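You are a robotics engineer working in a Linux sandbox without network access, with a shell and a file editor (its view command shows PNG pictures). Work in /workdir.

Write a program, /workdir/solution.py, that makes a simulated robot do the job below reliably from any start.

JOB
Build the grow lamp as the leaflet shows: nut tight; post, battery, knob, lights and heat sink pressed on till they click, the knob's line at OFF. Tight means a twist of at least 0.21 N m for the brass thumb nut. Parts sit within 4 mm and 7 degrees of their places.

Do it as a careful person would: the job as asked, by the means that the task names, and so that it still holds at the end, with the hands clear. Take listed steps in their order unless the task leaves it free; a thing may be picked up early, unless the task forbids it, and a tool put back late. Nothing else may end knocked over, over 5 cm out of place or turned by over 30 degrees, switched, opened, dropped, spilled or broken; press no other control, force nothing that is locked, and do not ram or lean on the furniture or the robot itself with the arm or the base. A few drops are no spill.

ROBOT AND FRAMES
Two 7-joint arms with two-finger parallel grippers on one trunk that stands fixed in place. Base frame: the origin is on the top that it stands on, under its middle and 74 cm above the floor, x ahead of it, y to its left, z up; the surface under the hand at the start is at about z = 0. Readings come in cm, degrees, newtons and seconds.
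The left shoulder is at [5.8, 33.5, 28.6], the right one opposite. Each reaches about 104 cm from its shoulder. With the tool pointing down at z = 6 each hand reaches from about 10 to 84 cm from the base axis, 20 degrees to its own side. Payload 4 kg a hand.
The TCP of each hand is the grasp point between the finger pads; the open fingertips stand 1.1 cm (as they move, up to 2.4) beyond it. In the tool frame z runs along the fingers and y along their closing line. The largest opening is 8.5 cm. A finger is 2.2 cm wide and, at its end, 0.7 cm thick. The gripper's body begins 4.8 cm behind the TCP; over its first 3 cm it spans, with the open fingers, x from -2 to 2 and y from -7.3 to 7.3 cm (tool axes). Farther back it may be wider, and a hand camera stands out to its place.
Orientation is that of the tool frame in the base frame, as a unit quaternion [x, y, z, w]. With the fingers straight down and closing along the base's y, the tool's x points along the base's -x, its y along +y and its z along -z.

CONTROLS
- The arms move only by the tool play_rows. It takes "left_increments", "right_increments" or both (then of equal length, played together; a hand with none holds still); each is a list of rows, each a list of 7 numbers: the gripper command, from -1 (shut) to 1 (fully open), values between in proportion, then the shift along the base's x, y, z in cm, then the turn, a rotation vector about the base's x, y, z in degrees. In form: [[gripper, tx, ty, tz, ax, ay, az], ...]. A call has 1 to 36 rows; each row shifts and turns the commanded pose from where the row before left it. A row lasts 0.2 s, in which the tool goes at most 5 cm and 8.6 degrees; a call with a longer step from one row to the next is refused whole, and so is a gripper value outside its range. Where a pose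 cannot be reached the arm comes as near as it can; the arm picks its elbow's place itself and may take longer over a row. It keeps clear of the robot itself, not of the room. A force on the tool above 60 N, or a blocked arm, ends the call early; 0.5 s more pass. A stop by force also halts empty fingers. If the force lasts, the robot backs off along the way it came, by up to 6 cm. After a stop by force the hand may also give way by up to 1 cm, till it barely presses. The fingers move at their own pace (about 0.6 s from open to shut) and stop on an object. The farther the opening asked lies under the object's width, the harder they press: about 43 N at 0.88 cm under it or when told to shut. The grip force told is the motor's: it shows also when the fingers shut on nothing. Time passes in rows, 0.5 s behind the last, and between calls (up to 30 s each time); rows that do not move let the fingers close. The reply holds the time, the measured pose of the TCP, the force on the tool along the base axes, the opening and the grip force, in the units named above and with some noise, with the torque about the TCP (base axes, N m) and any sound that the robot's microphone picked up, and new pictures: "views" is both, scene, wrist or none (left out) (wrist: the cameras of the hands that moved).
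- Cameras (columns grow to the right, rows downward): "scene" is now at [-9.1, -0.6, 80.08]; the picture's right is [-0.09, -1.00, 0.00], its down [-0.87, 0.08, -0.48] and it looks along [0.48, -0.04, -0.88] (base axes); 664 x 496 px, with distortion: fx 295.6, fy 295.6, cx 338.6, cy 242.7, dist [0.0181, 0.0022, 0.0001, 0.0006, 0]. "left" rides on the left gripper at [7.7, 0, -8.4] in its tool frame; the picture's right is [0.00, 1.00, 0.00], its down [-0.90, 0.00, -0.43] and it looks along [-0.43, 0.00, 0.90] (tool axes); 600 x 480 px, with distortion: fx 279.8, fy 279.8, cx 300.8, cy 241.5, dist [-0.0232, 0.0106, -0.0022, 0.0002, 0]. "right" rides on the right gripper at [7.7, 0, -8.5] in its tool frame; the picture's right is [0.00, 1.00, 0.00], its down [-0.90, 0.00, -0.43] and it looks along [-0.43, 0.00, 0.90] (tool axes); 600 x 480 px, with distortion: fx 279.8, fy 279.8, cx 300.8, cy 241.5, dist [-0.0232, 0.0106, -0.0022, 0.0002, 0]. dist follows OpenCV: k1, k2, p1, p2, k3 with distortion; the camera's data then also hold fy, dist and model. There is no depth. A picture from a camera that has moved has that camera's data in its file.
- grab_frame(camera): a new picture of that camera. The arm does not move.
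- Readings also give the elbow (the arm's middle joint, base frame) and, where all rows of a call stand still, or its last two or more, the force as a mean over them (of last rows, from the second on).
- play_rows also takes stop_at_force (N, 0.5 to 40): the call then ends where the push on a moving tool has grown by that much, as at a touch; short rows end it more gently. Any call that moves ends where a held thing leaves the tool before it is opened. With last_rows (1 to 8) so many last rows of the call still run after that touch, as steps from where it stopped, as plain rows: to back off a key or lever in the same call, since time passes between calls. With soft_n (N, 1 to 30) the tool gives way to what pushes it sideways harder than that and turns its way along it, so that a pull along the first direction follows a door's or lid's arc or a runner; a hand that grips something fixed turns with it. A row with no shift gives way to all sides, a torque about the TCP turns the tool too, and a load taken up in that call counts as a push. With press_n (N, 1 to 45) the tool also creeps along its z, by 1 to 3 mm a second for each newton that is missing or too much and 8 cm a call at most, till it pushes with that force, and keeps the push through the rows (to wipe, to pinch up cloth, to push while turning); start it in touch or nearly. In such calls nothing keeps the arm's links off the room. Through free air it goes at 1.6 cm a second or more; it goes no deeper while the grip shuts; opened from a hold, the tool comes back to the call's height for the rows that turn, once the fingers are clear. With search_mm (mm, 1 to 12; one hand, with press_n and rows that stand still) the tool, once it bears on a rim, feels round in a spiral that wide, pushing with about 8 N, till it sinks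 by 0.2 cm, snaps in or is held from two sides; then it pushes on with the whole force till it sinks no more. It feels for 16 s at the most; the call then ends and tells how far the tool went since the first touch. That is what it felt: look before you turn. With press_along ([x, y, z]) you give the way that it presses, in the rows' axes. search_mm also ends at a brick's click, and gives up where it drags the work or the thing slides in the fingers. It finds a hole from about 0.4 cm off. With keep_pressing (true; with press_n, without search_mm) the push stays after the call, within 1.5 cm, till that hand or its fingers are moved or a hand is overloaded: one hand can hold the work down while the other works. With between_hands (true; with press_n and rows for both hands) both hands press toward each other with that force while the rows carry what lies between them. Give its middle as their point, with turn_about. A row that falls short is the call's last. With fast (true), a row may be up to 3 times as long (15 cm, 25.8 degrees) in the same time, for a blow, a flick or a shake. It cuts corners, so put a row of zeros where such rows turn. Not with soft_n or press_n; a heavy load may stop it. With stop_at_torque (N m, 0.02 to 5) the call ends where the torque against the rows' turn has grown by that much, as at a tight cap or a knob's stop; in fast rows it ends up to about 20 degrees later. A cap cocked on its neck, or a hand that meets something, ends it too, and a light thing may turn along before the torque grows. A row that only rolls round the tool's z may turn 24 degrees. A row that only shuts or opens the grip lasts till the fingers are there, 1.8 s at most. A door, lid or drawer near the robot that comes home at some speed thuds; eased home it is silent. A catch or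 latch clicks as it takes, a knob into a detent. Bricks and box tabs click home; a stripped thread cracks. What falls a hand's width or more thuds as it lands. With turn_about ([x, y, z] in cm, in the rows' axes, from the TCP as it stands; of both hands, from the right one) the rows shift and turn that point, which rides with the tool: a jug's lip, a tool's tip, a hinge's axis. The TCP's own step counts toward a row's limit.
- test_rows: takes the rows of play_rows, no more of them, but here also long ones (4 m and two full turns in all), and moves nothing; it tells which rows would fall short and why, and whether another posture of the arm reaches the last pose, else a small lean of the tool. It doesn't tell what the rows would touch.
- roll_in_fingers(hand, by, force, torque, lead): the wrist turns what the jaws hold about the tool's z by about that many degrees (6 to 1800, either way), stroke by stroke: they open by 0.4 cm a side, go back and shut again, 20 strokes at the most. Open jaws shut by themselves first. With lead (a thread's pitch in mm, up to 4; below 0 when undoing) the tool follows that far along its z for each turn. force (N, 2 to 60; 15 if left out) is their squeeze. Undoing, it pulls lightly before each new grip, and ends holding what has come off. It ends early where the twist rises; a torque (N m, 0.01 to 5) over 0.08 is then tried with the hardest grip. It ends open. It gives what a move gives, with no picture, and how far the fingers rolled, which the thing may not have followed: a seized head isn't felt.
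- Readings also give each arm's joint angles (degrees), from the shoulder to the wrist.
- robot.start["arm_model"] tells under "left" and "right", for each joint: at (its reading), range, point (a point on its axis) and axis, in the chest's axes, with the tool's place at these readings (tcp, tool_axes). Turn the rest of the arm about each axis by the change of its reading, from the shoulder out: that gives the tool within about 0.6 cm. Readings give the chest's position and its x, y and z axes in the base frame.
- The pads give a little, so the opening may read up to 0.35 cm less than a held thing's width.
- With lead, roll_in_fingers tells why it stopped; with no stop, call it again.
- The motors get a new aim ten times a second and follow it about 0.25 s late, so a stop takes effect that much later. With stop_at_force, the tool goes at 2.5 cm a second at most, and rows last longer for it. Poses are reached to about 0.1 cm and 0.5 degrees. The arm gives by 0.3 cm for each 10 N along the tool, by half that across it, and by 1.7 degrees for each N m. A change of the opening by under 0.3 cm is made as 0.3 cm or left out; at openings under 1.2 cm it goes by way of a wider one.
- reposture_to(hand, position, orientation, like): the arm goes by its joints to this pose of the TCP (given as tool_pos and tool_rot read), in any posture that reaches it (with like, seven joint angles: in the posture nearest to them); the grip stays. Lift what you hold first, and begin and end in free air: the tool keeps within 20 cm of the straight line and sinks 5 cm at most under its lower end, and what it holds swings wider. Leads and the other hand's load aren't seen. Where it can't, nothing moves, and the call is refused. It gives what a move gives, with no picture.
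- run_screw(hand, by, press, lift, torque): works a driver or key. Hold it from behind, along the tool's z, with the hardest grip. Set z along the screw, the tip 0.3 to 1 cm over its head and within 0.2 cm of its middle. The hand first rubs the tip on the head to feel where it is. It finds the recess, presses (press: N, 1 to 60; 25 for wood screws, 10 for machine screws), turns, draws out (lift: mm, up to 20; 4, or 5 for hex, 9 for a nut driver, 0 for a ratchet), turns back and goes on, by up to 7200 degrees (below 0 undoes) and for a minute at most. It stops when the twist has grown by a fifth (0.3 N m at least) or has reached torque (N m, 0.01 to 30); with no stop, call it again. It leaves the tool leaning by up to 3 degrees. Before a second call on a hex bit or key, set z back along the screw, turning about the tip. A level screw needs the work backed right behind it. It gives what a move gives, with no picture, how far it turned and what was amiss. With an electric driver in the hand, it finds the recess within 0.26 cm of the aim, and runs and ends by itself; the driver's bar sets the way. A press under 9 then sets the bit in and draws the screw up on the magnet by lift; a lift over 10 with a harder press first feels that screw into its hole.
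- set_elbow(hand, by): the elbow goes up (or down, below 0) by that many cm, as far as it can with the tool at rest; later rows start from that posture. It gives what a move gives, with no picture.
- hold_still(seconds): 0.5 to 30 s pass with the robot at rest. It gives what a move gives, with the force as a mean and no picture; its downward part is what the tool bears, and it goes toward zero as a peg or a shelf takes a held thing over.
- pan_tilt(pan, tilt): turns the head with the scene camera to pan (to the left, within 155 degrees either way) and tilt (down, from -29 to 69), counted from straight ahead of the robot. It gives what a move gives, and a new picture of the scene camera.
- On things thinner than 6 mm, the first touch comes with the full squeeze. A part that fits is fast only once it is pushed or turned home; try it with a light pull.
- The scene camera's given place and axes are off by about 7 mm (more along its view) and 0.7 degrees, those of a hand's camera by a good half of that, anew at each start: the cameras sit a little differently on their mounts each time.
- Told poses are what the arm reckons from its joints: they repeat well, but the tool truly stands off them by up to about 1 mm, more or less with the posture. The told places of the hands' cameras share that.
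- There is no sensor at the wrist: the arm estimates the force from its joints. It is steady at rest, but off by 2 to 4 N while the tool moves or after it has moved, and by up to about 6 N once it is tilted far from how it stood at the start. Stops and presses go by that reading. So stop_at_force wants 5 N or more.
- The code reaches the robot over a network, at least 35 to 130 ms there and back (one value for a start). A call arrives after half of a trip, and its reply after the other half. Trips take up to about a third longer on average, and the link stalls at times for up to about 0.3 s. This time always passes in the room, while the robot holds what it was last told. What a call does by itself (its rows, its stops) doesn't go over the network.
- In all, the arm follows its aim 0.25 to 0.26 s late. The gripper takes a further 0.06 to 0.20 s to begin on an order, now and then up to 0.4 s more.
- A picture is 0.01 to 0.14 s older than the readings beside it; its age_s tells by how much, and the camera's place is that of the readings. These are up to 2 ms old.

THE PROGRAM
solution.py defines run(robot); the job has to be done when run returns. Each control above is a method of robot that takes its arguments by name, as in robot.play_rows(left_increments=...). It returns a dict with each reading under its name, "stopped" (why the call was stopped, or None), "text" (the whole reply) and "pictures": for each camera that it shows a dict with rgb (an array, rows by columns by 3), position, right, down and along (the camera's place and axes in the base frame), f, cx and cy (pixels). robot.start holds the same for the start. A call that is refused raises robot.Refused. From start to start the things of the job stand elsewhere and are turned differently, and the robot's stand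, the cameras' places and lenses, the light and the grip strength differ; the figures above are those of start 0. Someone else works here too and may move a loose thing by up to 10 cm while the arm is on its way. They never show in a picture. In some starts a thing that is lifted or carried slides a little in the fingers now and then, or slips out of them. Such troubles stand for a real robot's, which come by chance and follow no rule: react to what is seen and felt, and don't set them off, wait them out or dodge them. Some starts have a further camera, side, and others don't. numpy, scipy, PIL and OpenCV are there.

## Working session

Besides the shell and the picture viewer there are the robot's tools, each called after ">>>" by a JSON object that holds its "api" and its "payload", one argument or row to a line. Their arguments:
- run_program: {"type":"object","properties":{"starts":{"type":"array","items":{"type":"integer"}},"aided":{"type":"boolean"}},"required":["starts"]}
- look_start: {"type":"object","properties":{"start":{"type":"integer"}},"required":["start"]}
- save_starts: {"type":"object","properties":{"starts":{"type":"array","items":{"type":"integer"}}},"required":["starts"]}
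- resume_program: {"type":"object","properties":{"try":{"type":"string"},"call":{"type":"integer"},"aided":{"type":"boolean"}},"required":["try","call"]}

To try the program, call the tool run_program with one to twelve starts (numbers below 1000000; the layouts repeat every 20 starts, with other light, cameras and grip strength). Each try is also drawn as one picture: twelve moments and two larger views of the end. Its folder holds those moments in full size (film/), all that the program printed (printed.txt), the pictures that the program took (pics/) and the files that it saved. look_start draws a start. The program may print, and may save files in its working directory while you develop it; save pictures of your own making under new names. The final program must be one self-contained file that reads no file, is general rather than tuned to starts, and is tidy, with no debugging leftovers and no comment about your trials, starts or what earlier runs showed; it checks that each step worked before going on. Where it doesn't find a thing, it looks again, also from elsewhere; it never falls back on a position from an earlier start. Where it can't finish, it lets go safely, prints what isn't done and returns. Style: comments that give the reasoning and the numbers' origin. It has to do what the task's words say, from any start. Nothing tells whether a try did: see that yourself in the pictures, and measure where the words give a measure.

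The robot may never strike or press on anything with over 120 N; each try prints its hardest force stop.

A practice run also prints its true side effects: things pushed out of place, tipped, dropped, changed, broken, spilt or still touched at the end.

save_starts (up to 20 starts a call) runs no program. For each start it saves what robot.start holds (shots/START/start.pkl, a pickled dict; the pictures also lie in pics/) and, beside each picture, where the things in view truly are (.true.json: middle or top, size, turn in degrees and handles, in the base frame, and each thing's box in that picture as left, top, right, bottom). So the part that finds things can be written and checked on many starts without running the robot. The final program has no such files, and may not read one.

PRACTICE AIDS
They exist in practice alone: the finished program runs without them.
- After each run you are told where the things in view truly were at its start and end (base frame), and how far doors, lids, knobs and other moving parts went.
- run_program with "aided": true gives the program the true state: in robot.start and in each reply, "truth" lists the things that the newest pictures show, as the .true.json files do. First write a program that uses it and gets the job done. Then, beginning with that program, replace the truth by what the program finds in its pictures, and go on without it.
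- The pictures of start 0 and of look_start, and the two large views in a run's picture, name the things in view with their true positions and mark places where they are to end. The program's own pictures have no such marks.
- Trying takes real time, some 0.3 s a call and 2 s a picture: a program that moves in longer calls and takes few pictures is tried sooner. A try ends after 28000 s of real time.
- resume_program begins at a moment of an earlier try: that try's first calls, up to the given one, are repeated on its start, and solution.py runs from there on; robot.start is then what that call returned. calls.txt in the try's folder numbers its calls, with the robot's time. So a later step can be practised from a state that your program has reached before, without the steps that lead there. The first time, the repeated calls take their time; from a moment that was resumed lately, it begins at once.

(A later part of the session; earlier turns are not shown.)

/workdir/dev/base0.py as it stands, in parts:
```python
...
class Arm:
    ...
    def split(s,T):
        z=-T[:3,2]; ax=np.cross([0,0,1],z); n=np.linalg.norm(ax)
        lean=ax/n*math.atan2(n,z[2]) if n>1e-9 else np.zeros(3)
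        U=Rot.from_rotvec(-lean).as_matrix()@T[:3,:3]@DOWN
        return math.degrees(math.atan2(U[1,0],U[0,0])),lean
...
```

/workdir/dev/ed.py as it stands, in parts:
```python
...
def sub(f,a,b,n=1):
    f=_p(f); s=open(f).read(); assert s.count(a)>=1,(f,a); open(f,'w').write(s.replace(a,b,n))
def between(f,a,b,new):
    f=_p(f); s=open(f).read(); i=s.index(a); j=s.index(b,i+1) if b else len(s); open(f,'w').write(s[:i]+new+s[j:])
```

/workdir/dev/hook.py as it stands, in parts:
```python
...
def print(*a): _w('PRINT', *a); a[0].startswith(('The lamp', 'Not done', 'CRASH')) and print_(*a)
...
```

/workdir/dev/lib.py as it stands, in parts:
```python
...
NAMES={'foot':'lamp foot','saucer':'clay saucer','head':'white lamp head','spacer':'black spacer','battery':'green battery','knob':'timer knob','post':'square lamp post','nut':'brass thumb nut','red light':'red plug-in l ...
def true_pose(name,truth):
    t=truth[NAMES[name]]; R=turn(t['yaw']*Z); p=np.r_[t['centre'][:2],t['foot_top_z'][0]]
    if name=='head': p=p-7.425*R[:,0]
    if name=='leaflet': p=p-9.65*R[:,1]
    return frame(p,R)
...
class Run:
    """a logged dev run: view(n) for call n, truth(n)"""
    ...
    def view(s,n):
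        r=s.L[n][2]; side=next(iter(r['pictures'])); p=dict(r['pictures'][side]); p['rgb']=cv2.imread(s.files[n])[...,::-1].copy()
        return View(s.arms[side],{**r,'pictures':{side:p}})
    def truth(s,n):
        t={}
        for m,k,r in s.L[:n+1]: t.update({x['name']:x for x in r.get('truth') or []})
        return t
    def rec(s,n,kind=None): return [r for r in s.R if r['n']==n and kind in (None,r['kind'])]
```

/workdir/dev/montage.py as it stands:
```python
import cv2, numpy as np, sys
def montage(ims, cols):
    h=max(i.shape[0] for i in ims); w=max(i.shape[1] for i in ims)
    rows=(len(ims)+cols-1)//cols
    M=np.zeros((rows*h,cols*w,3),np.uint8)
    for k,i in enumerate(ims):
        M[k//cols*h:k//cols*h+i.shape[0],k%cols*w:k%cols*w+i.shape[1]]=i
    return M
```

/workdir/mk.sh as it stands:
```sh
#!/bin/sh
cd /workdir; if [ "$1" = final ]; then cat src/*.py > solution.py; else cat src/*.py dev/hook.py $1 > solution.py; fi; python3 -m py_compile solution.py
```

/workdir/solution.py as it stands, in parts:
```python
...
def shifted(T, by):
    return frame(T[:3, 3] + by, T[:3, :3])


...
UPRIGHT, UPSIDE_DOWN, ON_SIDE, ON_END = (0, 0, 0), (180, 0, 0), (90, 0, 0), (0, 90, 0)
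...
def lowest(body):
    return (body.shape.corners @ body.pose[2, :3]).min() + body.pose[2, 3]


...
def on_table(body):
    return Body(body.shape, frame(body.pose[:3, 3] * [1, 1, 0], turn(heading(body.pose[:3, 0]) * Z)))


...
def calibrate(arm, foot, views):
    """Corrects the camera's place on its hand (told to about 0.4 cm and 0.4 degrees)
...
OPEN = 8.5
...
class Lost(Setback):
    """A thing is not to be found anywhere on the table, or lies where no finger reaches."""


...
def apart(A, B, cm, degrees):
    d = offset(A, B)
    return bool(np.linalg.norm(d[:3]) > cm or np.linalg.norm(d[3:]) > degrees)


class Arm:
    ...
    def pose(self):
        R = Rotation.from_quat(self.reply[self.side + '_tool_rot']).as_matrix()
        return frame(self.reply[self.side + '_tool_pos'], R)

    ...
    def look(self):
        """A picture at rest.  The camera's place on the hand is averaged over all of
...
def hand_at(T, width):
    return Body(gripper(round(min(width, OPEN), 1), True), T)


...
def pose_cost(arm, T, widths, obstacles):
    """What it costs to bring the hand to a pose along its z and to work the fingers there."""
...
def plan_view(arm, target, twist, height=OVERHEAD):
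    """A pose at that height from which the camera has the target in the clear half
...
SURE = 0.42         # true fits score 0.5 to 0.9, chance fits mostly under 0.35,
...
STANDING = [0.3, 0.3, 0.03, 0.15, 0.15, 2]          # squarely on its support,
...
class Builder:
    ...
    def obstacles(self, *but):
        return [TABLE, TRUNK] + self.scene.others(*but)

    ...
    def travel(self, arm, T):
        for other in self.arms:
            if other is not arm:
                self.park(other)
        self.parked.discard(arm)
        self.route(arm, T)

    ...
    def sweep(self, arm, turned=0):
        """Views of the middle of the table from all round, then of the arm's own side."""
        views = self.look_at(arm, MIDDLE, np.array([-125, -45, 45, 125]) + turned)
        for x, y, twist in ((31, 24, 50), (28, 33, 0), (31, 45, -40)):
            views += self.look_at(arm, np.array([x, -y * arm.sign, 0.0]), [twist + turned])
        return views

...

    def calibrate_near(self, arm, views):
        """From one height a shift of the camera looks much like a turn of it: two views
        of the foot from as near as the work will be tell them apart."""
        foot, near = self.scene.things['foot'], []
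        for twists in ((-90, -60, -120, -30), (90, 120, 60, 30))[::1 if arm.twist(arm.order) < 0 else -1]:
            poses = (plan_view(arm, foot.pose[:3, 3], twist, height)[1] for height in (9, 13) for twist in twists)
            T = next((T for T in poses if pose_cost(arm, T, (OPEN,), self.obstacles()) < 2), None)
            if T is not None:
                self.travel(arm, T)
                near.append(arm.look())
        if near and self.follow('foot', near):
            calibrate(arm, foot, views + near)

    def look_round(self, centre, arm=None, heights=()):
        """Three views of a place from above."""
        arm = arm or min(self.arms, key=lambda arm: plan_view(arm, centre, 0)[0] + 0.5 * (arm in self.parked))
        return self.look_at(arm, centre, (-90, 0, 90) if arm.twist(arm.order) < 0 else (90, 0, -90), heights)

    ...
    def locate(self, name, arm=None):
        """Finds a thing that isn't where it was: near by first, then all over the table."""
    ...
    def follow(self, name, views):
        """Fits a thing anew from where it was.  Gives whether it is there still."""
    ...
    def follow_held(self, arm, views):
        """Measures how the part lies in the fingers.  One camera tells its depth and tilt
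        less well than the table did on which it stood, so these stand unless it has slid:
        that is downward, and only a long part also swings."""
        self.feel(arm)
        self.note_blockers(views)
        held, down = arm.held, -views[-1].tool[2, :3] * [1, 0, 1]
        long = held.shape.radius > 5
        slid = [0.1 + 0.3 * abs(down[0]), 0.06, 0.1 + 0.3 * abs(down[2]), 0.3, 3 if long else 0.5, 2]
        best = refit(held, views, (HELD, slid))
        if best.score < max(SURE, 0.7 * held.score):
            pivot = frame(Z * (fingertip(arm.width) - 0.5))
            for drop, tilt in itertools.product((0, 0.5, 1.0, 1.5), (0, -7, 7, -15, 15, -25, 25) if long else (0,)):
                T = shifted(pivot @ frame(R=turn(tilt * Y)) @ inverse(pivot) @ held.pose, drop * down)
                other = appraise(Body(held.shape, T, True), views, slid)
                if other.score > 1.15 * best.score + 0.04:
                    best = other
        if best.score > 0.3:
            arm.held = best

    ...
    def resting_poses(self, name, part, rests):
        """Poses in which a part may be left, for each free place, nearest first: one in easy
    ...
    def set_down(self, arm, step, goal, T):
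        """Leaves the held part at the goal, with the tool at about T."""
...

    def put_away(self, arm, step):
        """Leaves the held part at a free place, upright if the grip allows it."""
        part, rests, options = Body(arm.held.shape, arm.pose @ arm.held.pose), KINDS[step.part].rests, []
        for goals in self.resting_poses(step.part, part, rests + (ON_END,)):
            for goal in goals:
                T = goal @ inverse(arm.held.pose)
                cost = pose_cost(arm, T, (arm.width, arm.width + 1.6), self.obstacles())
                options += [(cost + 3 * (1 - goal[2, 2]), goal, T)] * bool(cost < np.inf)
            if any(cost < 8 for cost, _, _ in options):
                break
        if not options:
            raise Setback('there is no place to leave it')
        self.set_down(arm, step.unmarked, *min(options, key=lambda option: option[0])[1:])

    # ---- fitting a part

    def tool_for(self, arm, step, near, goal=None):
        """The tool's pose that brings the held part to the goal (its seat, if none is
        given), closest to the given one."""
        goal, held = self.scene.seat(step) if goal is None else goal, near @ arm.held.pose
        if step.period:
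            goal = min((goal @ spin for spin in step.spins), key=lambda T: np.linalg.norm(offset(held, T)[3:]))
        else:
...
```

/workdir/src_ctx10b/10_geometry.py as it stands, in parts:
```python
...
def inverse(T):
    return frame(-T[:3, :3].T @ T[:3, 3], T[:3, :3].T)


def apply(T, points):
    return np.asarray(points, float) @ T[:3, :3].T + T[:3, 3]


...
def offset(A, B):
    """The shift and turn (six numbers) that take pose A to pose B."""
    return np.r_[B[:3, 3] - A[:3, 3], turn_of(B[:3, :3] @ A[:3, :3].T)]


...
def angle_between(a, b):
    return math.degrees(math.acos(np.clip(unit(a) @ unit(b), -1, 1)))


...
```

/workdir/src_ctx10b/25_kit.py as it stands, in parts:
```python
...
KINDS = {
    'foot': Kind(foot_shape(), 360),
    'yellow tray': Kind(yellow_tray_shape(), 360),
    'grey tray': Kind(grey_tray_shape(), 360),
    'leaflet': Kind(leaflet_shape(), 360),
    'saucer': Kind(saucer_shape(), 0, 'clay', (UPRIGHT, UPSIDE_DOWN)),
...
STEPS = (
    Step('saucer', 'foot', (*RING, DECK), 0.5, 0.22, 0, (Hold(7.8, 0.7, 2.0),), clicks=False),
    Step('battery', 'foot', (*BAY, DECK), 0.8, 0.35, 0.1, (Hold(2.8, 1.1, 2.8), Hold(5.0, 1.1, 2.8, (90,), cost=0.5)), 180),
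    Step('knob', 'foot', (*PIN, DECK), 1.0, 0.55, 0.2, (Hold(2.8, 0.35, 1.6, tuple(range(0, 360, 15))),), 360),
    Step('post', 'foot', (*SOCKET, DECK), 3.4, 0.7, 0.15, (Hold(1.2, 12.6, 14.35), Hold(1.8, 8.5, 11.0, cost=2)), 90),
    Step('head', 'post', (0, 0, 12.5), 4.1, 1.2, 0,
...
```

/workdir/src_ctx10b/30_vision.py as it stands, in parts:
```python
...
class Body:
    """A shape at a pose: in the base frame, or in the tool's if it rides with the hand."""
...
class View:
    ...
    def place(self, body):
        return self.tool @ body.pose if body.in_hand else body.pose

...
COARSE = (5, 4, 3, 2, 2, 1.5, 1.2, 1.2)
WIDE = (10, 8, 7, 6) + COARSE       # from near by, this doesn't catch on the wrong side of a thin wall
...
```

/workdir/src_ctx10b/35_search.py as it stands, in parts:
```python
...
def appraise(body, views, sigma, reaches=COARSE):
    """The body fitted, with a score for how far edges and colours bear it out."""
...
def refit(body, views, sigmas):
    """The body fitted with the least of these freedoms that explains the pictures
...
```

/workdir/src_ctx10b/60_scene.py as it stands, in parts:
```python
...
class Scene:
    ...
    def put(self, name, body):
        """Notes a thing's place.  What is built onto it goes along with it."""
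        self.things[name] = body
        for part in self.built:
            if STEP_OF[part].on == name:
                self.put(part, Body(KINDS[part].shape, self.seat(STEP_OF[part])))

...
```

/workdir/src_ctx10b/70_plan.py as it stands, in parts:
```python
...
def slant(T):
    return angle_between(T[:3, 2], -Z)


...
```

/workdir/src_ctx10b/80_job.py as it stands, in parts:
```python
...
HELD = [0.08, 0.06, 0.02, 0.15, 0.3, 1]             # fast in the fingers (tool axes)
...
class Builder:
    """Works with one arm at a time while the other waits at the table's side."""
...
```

```bash
cd /workdir/dev; cat > t39.py <<'EOF'
from lib import *
for run in sys.argv[2:]:
    R=Run(run); prev=None; n_all=0
    for r in R.R:
        if r['kind']!='held' or sys.argv[1] not in ('all',r['name']): continue
        v=R.view(r['n']); sh=KINDS[r['name']].shape
        held=Body(sh,inverse(r['tool'])@r['pose'],True); v.blockers=[held]
        a=refit(held,[v],(HELD,))
        b=max((appraise(a,[v],[0.3,0.15,0.3,5,5,2],re) for re in (COARSE,WIDE)),key=score_of)
        t=r['truth']; n_all+=1
        if b.score>1.08*a.score+0.02 or sys.argv[1]!='all':
            e=lambda x:(np.round(apply(v.place(x),sh.middle)-t['centre'],2) if t else None)
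            print(run[4:],r['n'],r['name'],'TAKEN' if b.score>1.15*a.score+0.04 else '','s %.2f>%.2f'%(a.score,b.score),'tilt %.1f>%.1f true %s'%(angle_between(v.place(a)[:3,2],Z),angle_between(v.place(b)[:3,2],Z),t and t['tilt']),e(a),e(b),np.round(offset(a.pose,b.pose)[3:],1))
    print(run,n_all)
EOF
python t39.py saucer 038_start58 019_start11; time python t39.py all 031_start50 031_start55 031_start56 031_start63 031_start64 031_start84
```

```text
start58 56 saucer  s 0.81>0.81 tilt 0.3>0.3 true 0 [0.26 0.02 0.21] [0.26 0.02 0.21] [ 0. -0.  0.]
start58 58 saucer  s 0.85>0.85 tilt 0.0>0.0 true 0 [ 0.23 -0.06  0.19] [ 0.23 -0.06  0.19] [0.  0.  0.3]
start58 66 saucer  s 0.81>0.86 tilt 5.7>6.6 true 7 [ 0.23 -0.04  0.21] [ 0.23 -0.04  0.21] [-0.9 -0.   0.2]
start58 68 saucer TAKEN s 0.56>0.87 tilt 2.3>4.9 true 5 [0.27 0.03 0.15] [0.3  0.02 0.17] [-2.6 -0.1  0.1]
start58 75 saucer TAKEN s 0.55>0.86 tilt 0.9>7.1 true 8 [0.1  0.17 0.02] [ 0.27 -0.01  0.15] [-6.6 -0.5  0.3]
start58 77 saucer  s 0.85>0.86 tilt 6.4>6.7 true 7 [ 0.27 -0.02  0.16] [ 0.26 -0.02  0.16] [-0.3 -0.1 -0.1]
start58 79 saucer  s 0.86>0.86 tilt 1.0>1.0 true 1 [ 0.28 -0.05  0.13] [ 0.28 -0.05  0.13] [-0.1 -0.   0. ]
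038_start58 7
start11 66 saucer  s 0.82>0.82 tilt 0.2>0.2 true 0 [-0.09  0.    0.13] [-0.09 -0.    0.12] [ 0.  -0.   0.3]
start11 68 saucer TAKEN s 0.62>0.84 tilt 1.4>3.5 true 4 [ 0.12  0.05 -0.13] [0.07 0.13 0.07] [ 3.5 -1.4 -0.2]
start11 70 saucer TAKEN s 0.62>0.85 tilt 0.9>3.6 true 4 [ 0.18  0.06 -0.08] [0.12 0.12 0.1 ] [ 3.2 -1.7 -0. ]
019_start11 3
start50 227 red light TAKEN s 0.59>0.73 tilt 0.1>4.4 true 0 [-0.03  0.03 -0.07] [-0.39 -0.02 -0.36] [-4.2 -1.3  0.1]
start50 229 red light  s 0.43>0.52 tilt 0.6>2.7 true 0 [ 0.04  0.   -0.05] [ 0.14 -0.04 -0.21] [0.2 2.2 0.1]
start50 231 red light TAKEN s 0.46>0.58 tilt 0.9>2.8 true 0 [ 0.03 -0.05 -0.09] [ 0.15 -0.1  -0.27] [-0.2  1.9  0.1]
start50 248 blue light  s 0.68>0.79 tilt 0.3>2.3 true 0 [ 0.    0.02 -0.11] [-0.23  0.1  -0.4 ] [-1.7 -1.7 -0.2]
start50 273 white light  s 0.51>0.58 tilt 0.3>3.8 true 0 [-0.05 -0.08  0.  ] [-0.06  0.05 -0.15] [-3.4 -0.8  0. ]
start50 275 white light  s 0.57>0.67 tilt 0.2>5.4 true 0 [ 0.06  0.02 -0.02] [ 0.11 -0.02  0.04] [-0.2  5.2  0.1]
start50 277 white light  s 0.52>0.59 tilt 0.4>5.1 true 0 [-0.04  0.06 -0.07] [-0.01  0.01 -0.03] [-0.1  4.8 -0.1]
031_start50 35
start55 223 blue light  s 0.69>0.78 tilt 0.5>3.3 true 1 [ 0.05  0.1  -0.08] [-0.27  0.06 -0.33] [-1.5 -2.5  0.3]
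start55 225 blue light  s 0.63>0.71 tilt 0.3>2.9 true 1 [-0.04 -0.05 -0.13] [-0.07 -0.07 -0.19] [-0.5  2.6  0.1]
start55 269 white light  s 0.62>0.73 tilt 0.1>4.4 true 0 [ 0.11  0.18 -0.11] [ 0.12  0.18 -0.13] [1.7 4.1 0.3]
031_start55 36
start56 247 white light  s 0.54>0.63 tilt 0.1>4.1 true 0 [-0.03  0.03 -0.08] [ 0.16 -0.02  0.1 ] [-0.9  4.   0. ]
031_start56 33
start63 247 white light  s 0.60>0.68 tilt 0.3>2.6 true 0 [-0.01  0.09  0.  ] [0.09 0.04 0.09] [ 0.3  2.4 -0. ]
031_start63 33
start64 206 red light  s 0.60>0.72 tilt 90.4>91.9 true 89 [-0.05  0.03  0.11] [ 0.07  0.17 -0.2 ] [3.1 1.4 1.1]
start64 234 red light TAKEN s 0.48>0.61 tilt 0.4>4.5 true 0 [ 0.06  0.08 -0.09] [ 0.11  0.09 -0.23] [-0.2  4.3 -0.1]
start64 236 red light  s 0.70>0.82 tilt 0.2>5.3 true 1 [-0.02  0.08 -0.04] [-0.08  0.07 -0.18] [ 0.4  5.5 -0.1]
start64 238 red light  s 0.72>0.80 tilt 0.3>5.0 true 1 [ 0.08 -0.02 -0.1 ] [-0.02 -0.03 -0.24] [-0.8  5.1 -0.2]
start64 283 white light  s 0.50>0.58 tilt 0.2>5.4 true 1 [0.18 0.16 0.06] [0.29 0.14 0.16] [-2.2  5.1  0. ]
start64 285 white light TAKEN s 0.48>0.59 tilt 0.4>5.6 true 1 [0.16 0.11 0.06] [0.15 0.02 0.03] [-0.3  5.2  0. ]
031_start64 39
start84 205 red light  s 0.75>0.85 tilt 90.3>94.1 true 90 [ 0.14 -0.09 -0.06] [ 0.09 -0.17 -0.28] [-1.5  3.7 -1.4]
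start84 221 red light  s 0.64>0.77 tilt 0.2>4.7 true 0 [-0.07  0.07 -0.13] [-0.08  0.12 -0.25] [ 0.1  4.5 -0.2]
start84 271 white light  s 0.44>0.53 tilt 0.1>4.5 true 1 [ 0.03 -0.11 -0.04] [ 0.11 -0.12  0.02] [-1.5  4.2  0.2]
031_start84 38
real	0m38.540s
user	0m37.628s
sys	0m0.827s
```

```bash
cd /workdir/dev; cat > t40.py <<'EOF'
from lib import *
for f in sorted(glob.glob('/workdir/runs/0[123]*/log.pkl')):
    run=f.split('/')[-2]
    if int(run[:3])<15: continue
    L=pickle.load(open(f,'rb')); last={}
    for n,(m,k,r) in enumerate(L):
        for t in r.get('truth') or []:
            p=np.array(t['centre'])
            if t['name'] in last and t['name'] in ('lamp foot','yellow lamp tray','grey lamp tray','grow lamp leaflet') and np.linalg.norm(p-last[t['name']][1])>1:
                print(run,t['name'],last[t['name']][0],n,last[t['name']][1],p,'yaw',last[t['name']][2],t['yaw'])
            last[t['name']]=(n,p,t['yaw'])
EOF
python t40.py | cut -c1-150
```

```text
Traceback (most recent call last):
  File "/workdir/dev/t40.py", line 11, in <module>
    last[t['name']]=(n,p,t['yaw'])
                         ~^^^^^^^
KeyError: 'yaw'
```

```bash
cd /workdir/dev; sed -i "s/t\['yaw'\]/t.get('yaw')/g" t40.py; python t40.py | cut -c1-150; cat t26.py | head -30; python t26.py 2>&1 | tail -50 | cut -c1-170
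```

```text
015_start7 lamp foot 183 184 [26.6 -3.2  2.3] [27.7 -3.4  2.3] yaw -133.0 -133.0
015_start7 lamp foot 186 187 [28.1 -3.2  3.1] [31.2 -2.5  2.3] yaw -133.0 -140.0
015_start7 lamp foot 188 189 [31.2 -2.5  2.3] [29.8 -3.   2.3] yaw -140.0 -139.0
015_start7 lamp foot 255 256 [28.5 -4.6  2.6] [31.6 -5.4  2.9] yaw -144.0 -149.0
015_start7 lamp foot 256 257 [31.6 -5.4  2.9] [28.8 -7.5  3. ] yaw -149.0 -155.0
015_start7 lamp foot 276 277 [28.1 -6.3  2.9] [26.6 -7.6  3. ] yaw -152.0 -155.0
"""natural troubles in logged runs"""
import glob,re,sys,collections,numpy as np
out=collections.defaultdict(list)
for f in sorted(glob.glob('/workdir/runs/0[1-9]*/log.txt')):
    run=f.split('/')[-2]; k=int(run.split('start')[1]); L=open(f).read().split('\n'); ev=[]; last=None; part=None; done=0; inj=False
    for i,l in enumerate(L):
        m=re.search(r'== PLAN ([a-z ]+?) (left|right)',l)
        if m: part=m[1]; last=None
        if 'DONE' in l: done+=1; inj=False
        if 'INJECTED' in l: inj=True
        if 'left the tool' in l and not inj and 'search_mm' not in l: ev.append(f'DROP {part}')
        m=re.search(r'held .* tool \[(.*?)\] T\[(.*?)\] y\S+ t(\d+)',l)
        if m:
            t=np.array(m[1].split(),float)
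            if last is not None and np.linalg.norm(t-last)>.25: ev.append(f'slide {part} {np.linalg.norm(t-last):.1f}')
            last=t
        m=re.search(r'follow ([a-z ]+) 1 \w+ \[(.*?)\].* T\[(.*?)\]',l)
        if m and 'old' not in l and not inj and 'PLAN' in L[i-1] and np.linalg.norm((np.array(m[2].split(),float)-np.array(m[3].split(','),float))[:2])>1.5: ev.append(f'moved {m[1]}')
    out[k%20].append(f"{run.replace('_start',':')}({done})"+(str(ev) if ev else ''))
for k in sorted(out): print(k,*out[k])
0 013:0(9) 019:0(11)['moved head'] 032:40(10)['slide post 0.4', 'DROP heat sink'] 037:40(1) 038:60(11)['moved saucer']
1 012:1(0) 014:1(0) 015:1(6)['slide nut 0.6'] 019:1(11) 032:41(10) 038:61(11)['slide white light 0.8']
2 014:2(11)['slide blue light 0.3'] 019:2(11) 032:42(5) 038:62(11)
3 014:3(9)['slide white light 0.5', 'slide white light 1.5', 'slide white light 0.4', 'slide white light 0.9'] 015:3(11) 020:23(11) 027:1003(11)['moved heat sink', 'slide
4 014:4(7) 015:4(6)['slide post 0.5', 'DROP nut'] 018:4(11)['DROP nut'] 027:24(11) 027:44(1)['DROP battery', 'slide battery 0.4'] 031:104(11) 031:124(11) 031:144(11) 031:
5 014:5(11) 019:5(11) 027:1025(11)['slide post 2.1', 'moved post'] 032:45(9)['moved red light', 'slide white light 0.6'] 038:65(11)['slide red light 0.3']
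6 014:6(0) 015:6(11) 020:26(11) 032:46(7) 034:46(1) 038:66(11)['DROP nut']
7 015:7(6)['moved nut'] 019:7(11) 027:47(11) 038:67(11)
8 012:8(0) 015:8(11)['slide head 0.5', 'slide blue light 0.5'] 020:28(3) 032:48(11)['moved saucer'] 038:68(11)
9 015:9(11) 020:29(8) 027:49(11)
10 012:10(0) 015:10(1)['moved battery'] 018:10(11)['moved battery', 'slide head 0.7'] 021:30(7)['slide head 0.3'] 031:50(11)
11 012:11(0) 015:11(10)['slide white light 0.5'] 019:11(11)['slide head 0.5'] 021:31(5) 032:51(4) 035:51(1)
12 012:12(0) 019:12(11) 021:32(11) 032:52(11)
13 012:13(0) 019:13(11) 021:33(9) 027:1093(11) 032:53(6)['DROP nut'] 036:53(0)
14 012:14(0) 019:14(11) 021:34(8)
15 012:15(0) 015:15(2) 019:15(11) 021:35(1) 031:55(11)['slide white light 0.5']
16 012:16(0) 020:16(3)['moved battery', 'slide battery 0.4'] 021:36(1)['moved battery'] 027:1076(11)['moved battery'] 027:36(11)['moved head'] 031:56(11)
17 012:17(0) 020:17(2) 021:37(7)['slide battery 0.4'] 038:57(7)['moved saucer']
18 012:18(0) 020:18(7) 021:38(11) 027:1018(11) 038:58(0)['slide saucer 0.3']
19 012:19(0) 020:19(11)['moved nut'] 021:39(3) 038:59(11)['moved head']Traceback (most recent call last):
  File "/workdir/dev/t40.py", line 6, in <module>
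    for n,(m,k,r) in enumerate(L):
          ^^^^^^^
ValueError: not enough values to unpack (expected 3, got 2)
```

```bash
cd /workdir/dev; cat > e1.py <<'EOF'
from ed import *
between('80_job','    def calibrate_near(self, arm, views):','    def look_round(self','''    def close_views(self, arm):
        """Two views of the foot from opposite sides, and from as near as the work will be."""
        views = []
        for twists in ((-90, -60, -120, -30), (90, 120, 60, 30))[::1 if arm.twist(arm.order) < 0 else -1]:
            poses = (plan_view(arm, self.scene.things['foot'].pose[:3, 3], twist, height)[1]
                     for height in (9, 13) for twist in twists)
            T = next((T for T in poses if pose_cost(arm, T, (OPEN,), self.obstacles()) < 2), None)
            if T is not None:
                self.travel(arm, T)
                views.append(arm.look())
        return views

    def calibrate_near(self, arm, views):
        """From one height a shift of the camera looks much like a turn of it: close views of
        the foot tell them apart, if it still stands where the sweep's views show it."""
        for _ in range(3):
            near = self.close_views(arm)
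            if not near:
                return
            if self.follow('foot', near):
                foot = self.scene.things['foot']
                before = appraise(on_table(foot), views, STANDING)
                if before.score > SURE and not apart(before.pose, foot.pose, 0.7, 3):
                    calibrate(arm, before, views + near)
                    return
            else:
                self.locate('foot', arm)
            views = self.sweep(arm)

''')
sub('80_job','''        less well than the table did on which it stood, so these stand unless it has slid:
        that is downward, and only a long part also swings."""''','''        less well than the table did on which it stood, so these stand unless it has slid:
        that is downward.  Only a long part also swings, and the saucer rocks on its rim."""''')
sub('80_job','''        slid = [0.1 + 0.3 * abs(down[0]), 0.06, 0.1 + 0.3 * abs(down[2]), 0.3, 3 if long else 0.5, 2]
''','''        tilts = (5, 5) if held.shape is KINDS['saucer'].shape else (0.3, 3 if long else 0.5)
        slid = [0.1 + 0.3 * abs(down[0]), 0.06, 0.1 + 0.3 * abs(down[2]), *tilts, 2]
''')
between('80_job','    def put_away(self, arm, step):','    # ---- fitting a part','''    def put_away(self, arm, step):
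        """Leaves the held part at a free place, upright if the grip allows it.  If it has
        slid up past the fingertips, it falls the last few millimetres."""
        part, rests, options = Body(arm.held.shape, arm.pose @ arm.held.pose), KINDS[step.part].rests, []
        for goals in self.resting_poses(step.part, part, rests + (ON_END,)):
            for goal in goals:
                T = goal @ inverse(arm.held.pose)
                fall = max(lowest(Body(part.shape, goal)) + 0.1 - lowest(hand_at(T, arm.width)), 0)
                goal, T = shifted(goal, fall * Z), shifted(T, fall * Z)
                cost = pose_cost(arm, T, (arm.width, arm.width + 1.6), self.obstacles()) + 3 * (1 - goal[2, 2] + fall)
                options += [(cost, goal, T)] * bool(cost < np.inf)
            if any(cost < 8 for cost, _, _ in options):
                break
        if not options:
            raise Lost('there is no place to leave it')
        self.set_down(arm, step.unmarked, *min(options, key=lambda option: option[0])[1:])

''')
sub('50_arm','"""A thing is not to be found anywhere on the table, or lies where no finger reaches."""','"""A dead end: a thing is not to be found, lies where no finger reaches, or can\'t be put down."""')
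EOF
python e1.py; cat ed.py; cd ..; ./mk.sh; python -c "import ast;ast.parse(open('solution.py').read())"; sed -n 1,60p dev/t5.py
```

```text
def _p(f): return '/workdir/'+(f if '.' in f else f'src/{f}.py')
def sub(f,a,b,n=1):
    f=_p(f); s=open(f).read(); assert s.count(a)>=1,(f,a); open(f,'w').write(s.replace(a,b,n))
def between(f,a,b,new):
    f=_p(f); s=open(f).read(); i=s.index(a); j=s.index(b,i+1) if b else len(s); open(f,'w').write(s[:i]+new+s[j:])
from lib import *
import time
class Rb: pass
def scene_of(k):
    L=pickle.load(open(sorted(glob.glob(f'/workdir/runs/01[12]_start{k}/log.pkl'))[-1],'rb')); truth={}
    for x in L: truth.update({t['name']:t for t in x['truth']})
    rb=Rb(); rb.start=L[0]; arms=[Arm(rb,s) for s in ('right','left')]; sc=Scene()
    for n in NAMES:
        T=true_pose(n,truth); t=truth[NAMES[n]]
        if t['tilt']>45: R=turn(t['yaw']*Z)@turn(ON_SIDE); T=frame(np.array(t['centre'])-R@KINDS[n].shape.middle,R)
        sc.put(n,Body(KINDS[n].shape,T))
    return arms,sc
if __name__=='__main__':
  for k in map(int,sys.argv[1:]):
    arms,sc=scene_of(k); out=[]; t0=time.time()
    for st in STEPS:
        t=time.time(); seat=sc.seat(st); b=sc.things[st.part]
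        p=plan_move(arms,st,b,[shifted(seat,st.proud*Z)@s for s in st.spins],sc.others(st.part)+[TABLE,TRUNK],(),(0,) if st.part=='nut' else LEANS)
        out.append(f"{st.part[:4]}:{p.arm.side[0]}{slant(b.pose@p.grasp):.0f}/{apply(p.grasp,(0,0,fingertip(p.hold.width)))[2]-p.hold.low:.1f}{'n'*(p.opening<p.hold.width+1)}/{p.cost:.1f}" if p else st.part+':NONE')
        sc.put(st.part,Body(b.shape,seat)); sc.built.append(st.part)
    print(k,*out,f'{time.time()-t0:.0f}s',flush=True)
```

```bash
cd /workdir/dev; cat > t41.py <<'EOF'
from lib import *
R=Run('038_start58'); truth=R.truth(84)
class Rb: pass
rb=Rb(); rb.start=R.L[0][2]; b=Builder(rb)
for n in NAMES:
    if n!='saucer': b.scene.put(n,Body(KINDS[n].shape,true_pose(n,truth)))
arm=b.arms[1]; arm.reply=R.L[84][2]; arm.order=arm.pose; r=R.rec(79,'held')[0]
arm.held=Body(KINDS['saucer'].shape,inverse(r['tool'])@r['pose'],True)
b.set_down=lambda arm,st,goal,T: print(goal[:3,3],goal[2,2],T[:3,3],slant(T))
b.put_away(arm,STEPS[0])
EOF
python t41.py; cd ..
```

```text
[20.   -7.    0.77] 0.9999999999999998 [20.24 -6.96  2.56] 12.680200963384715
```

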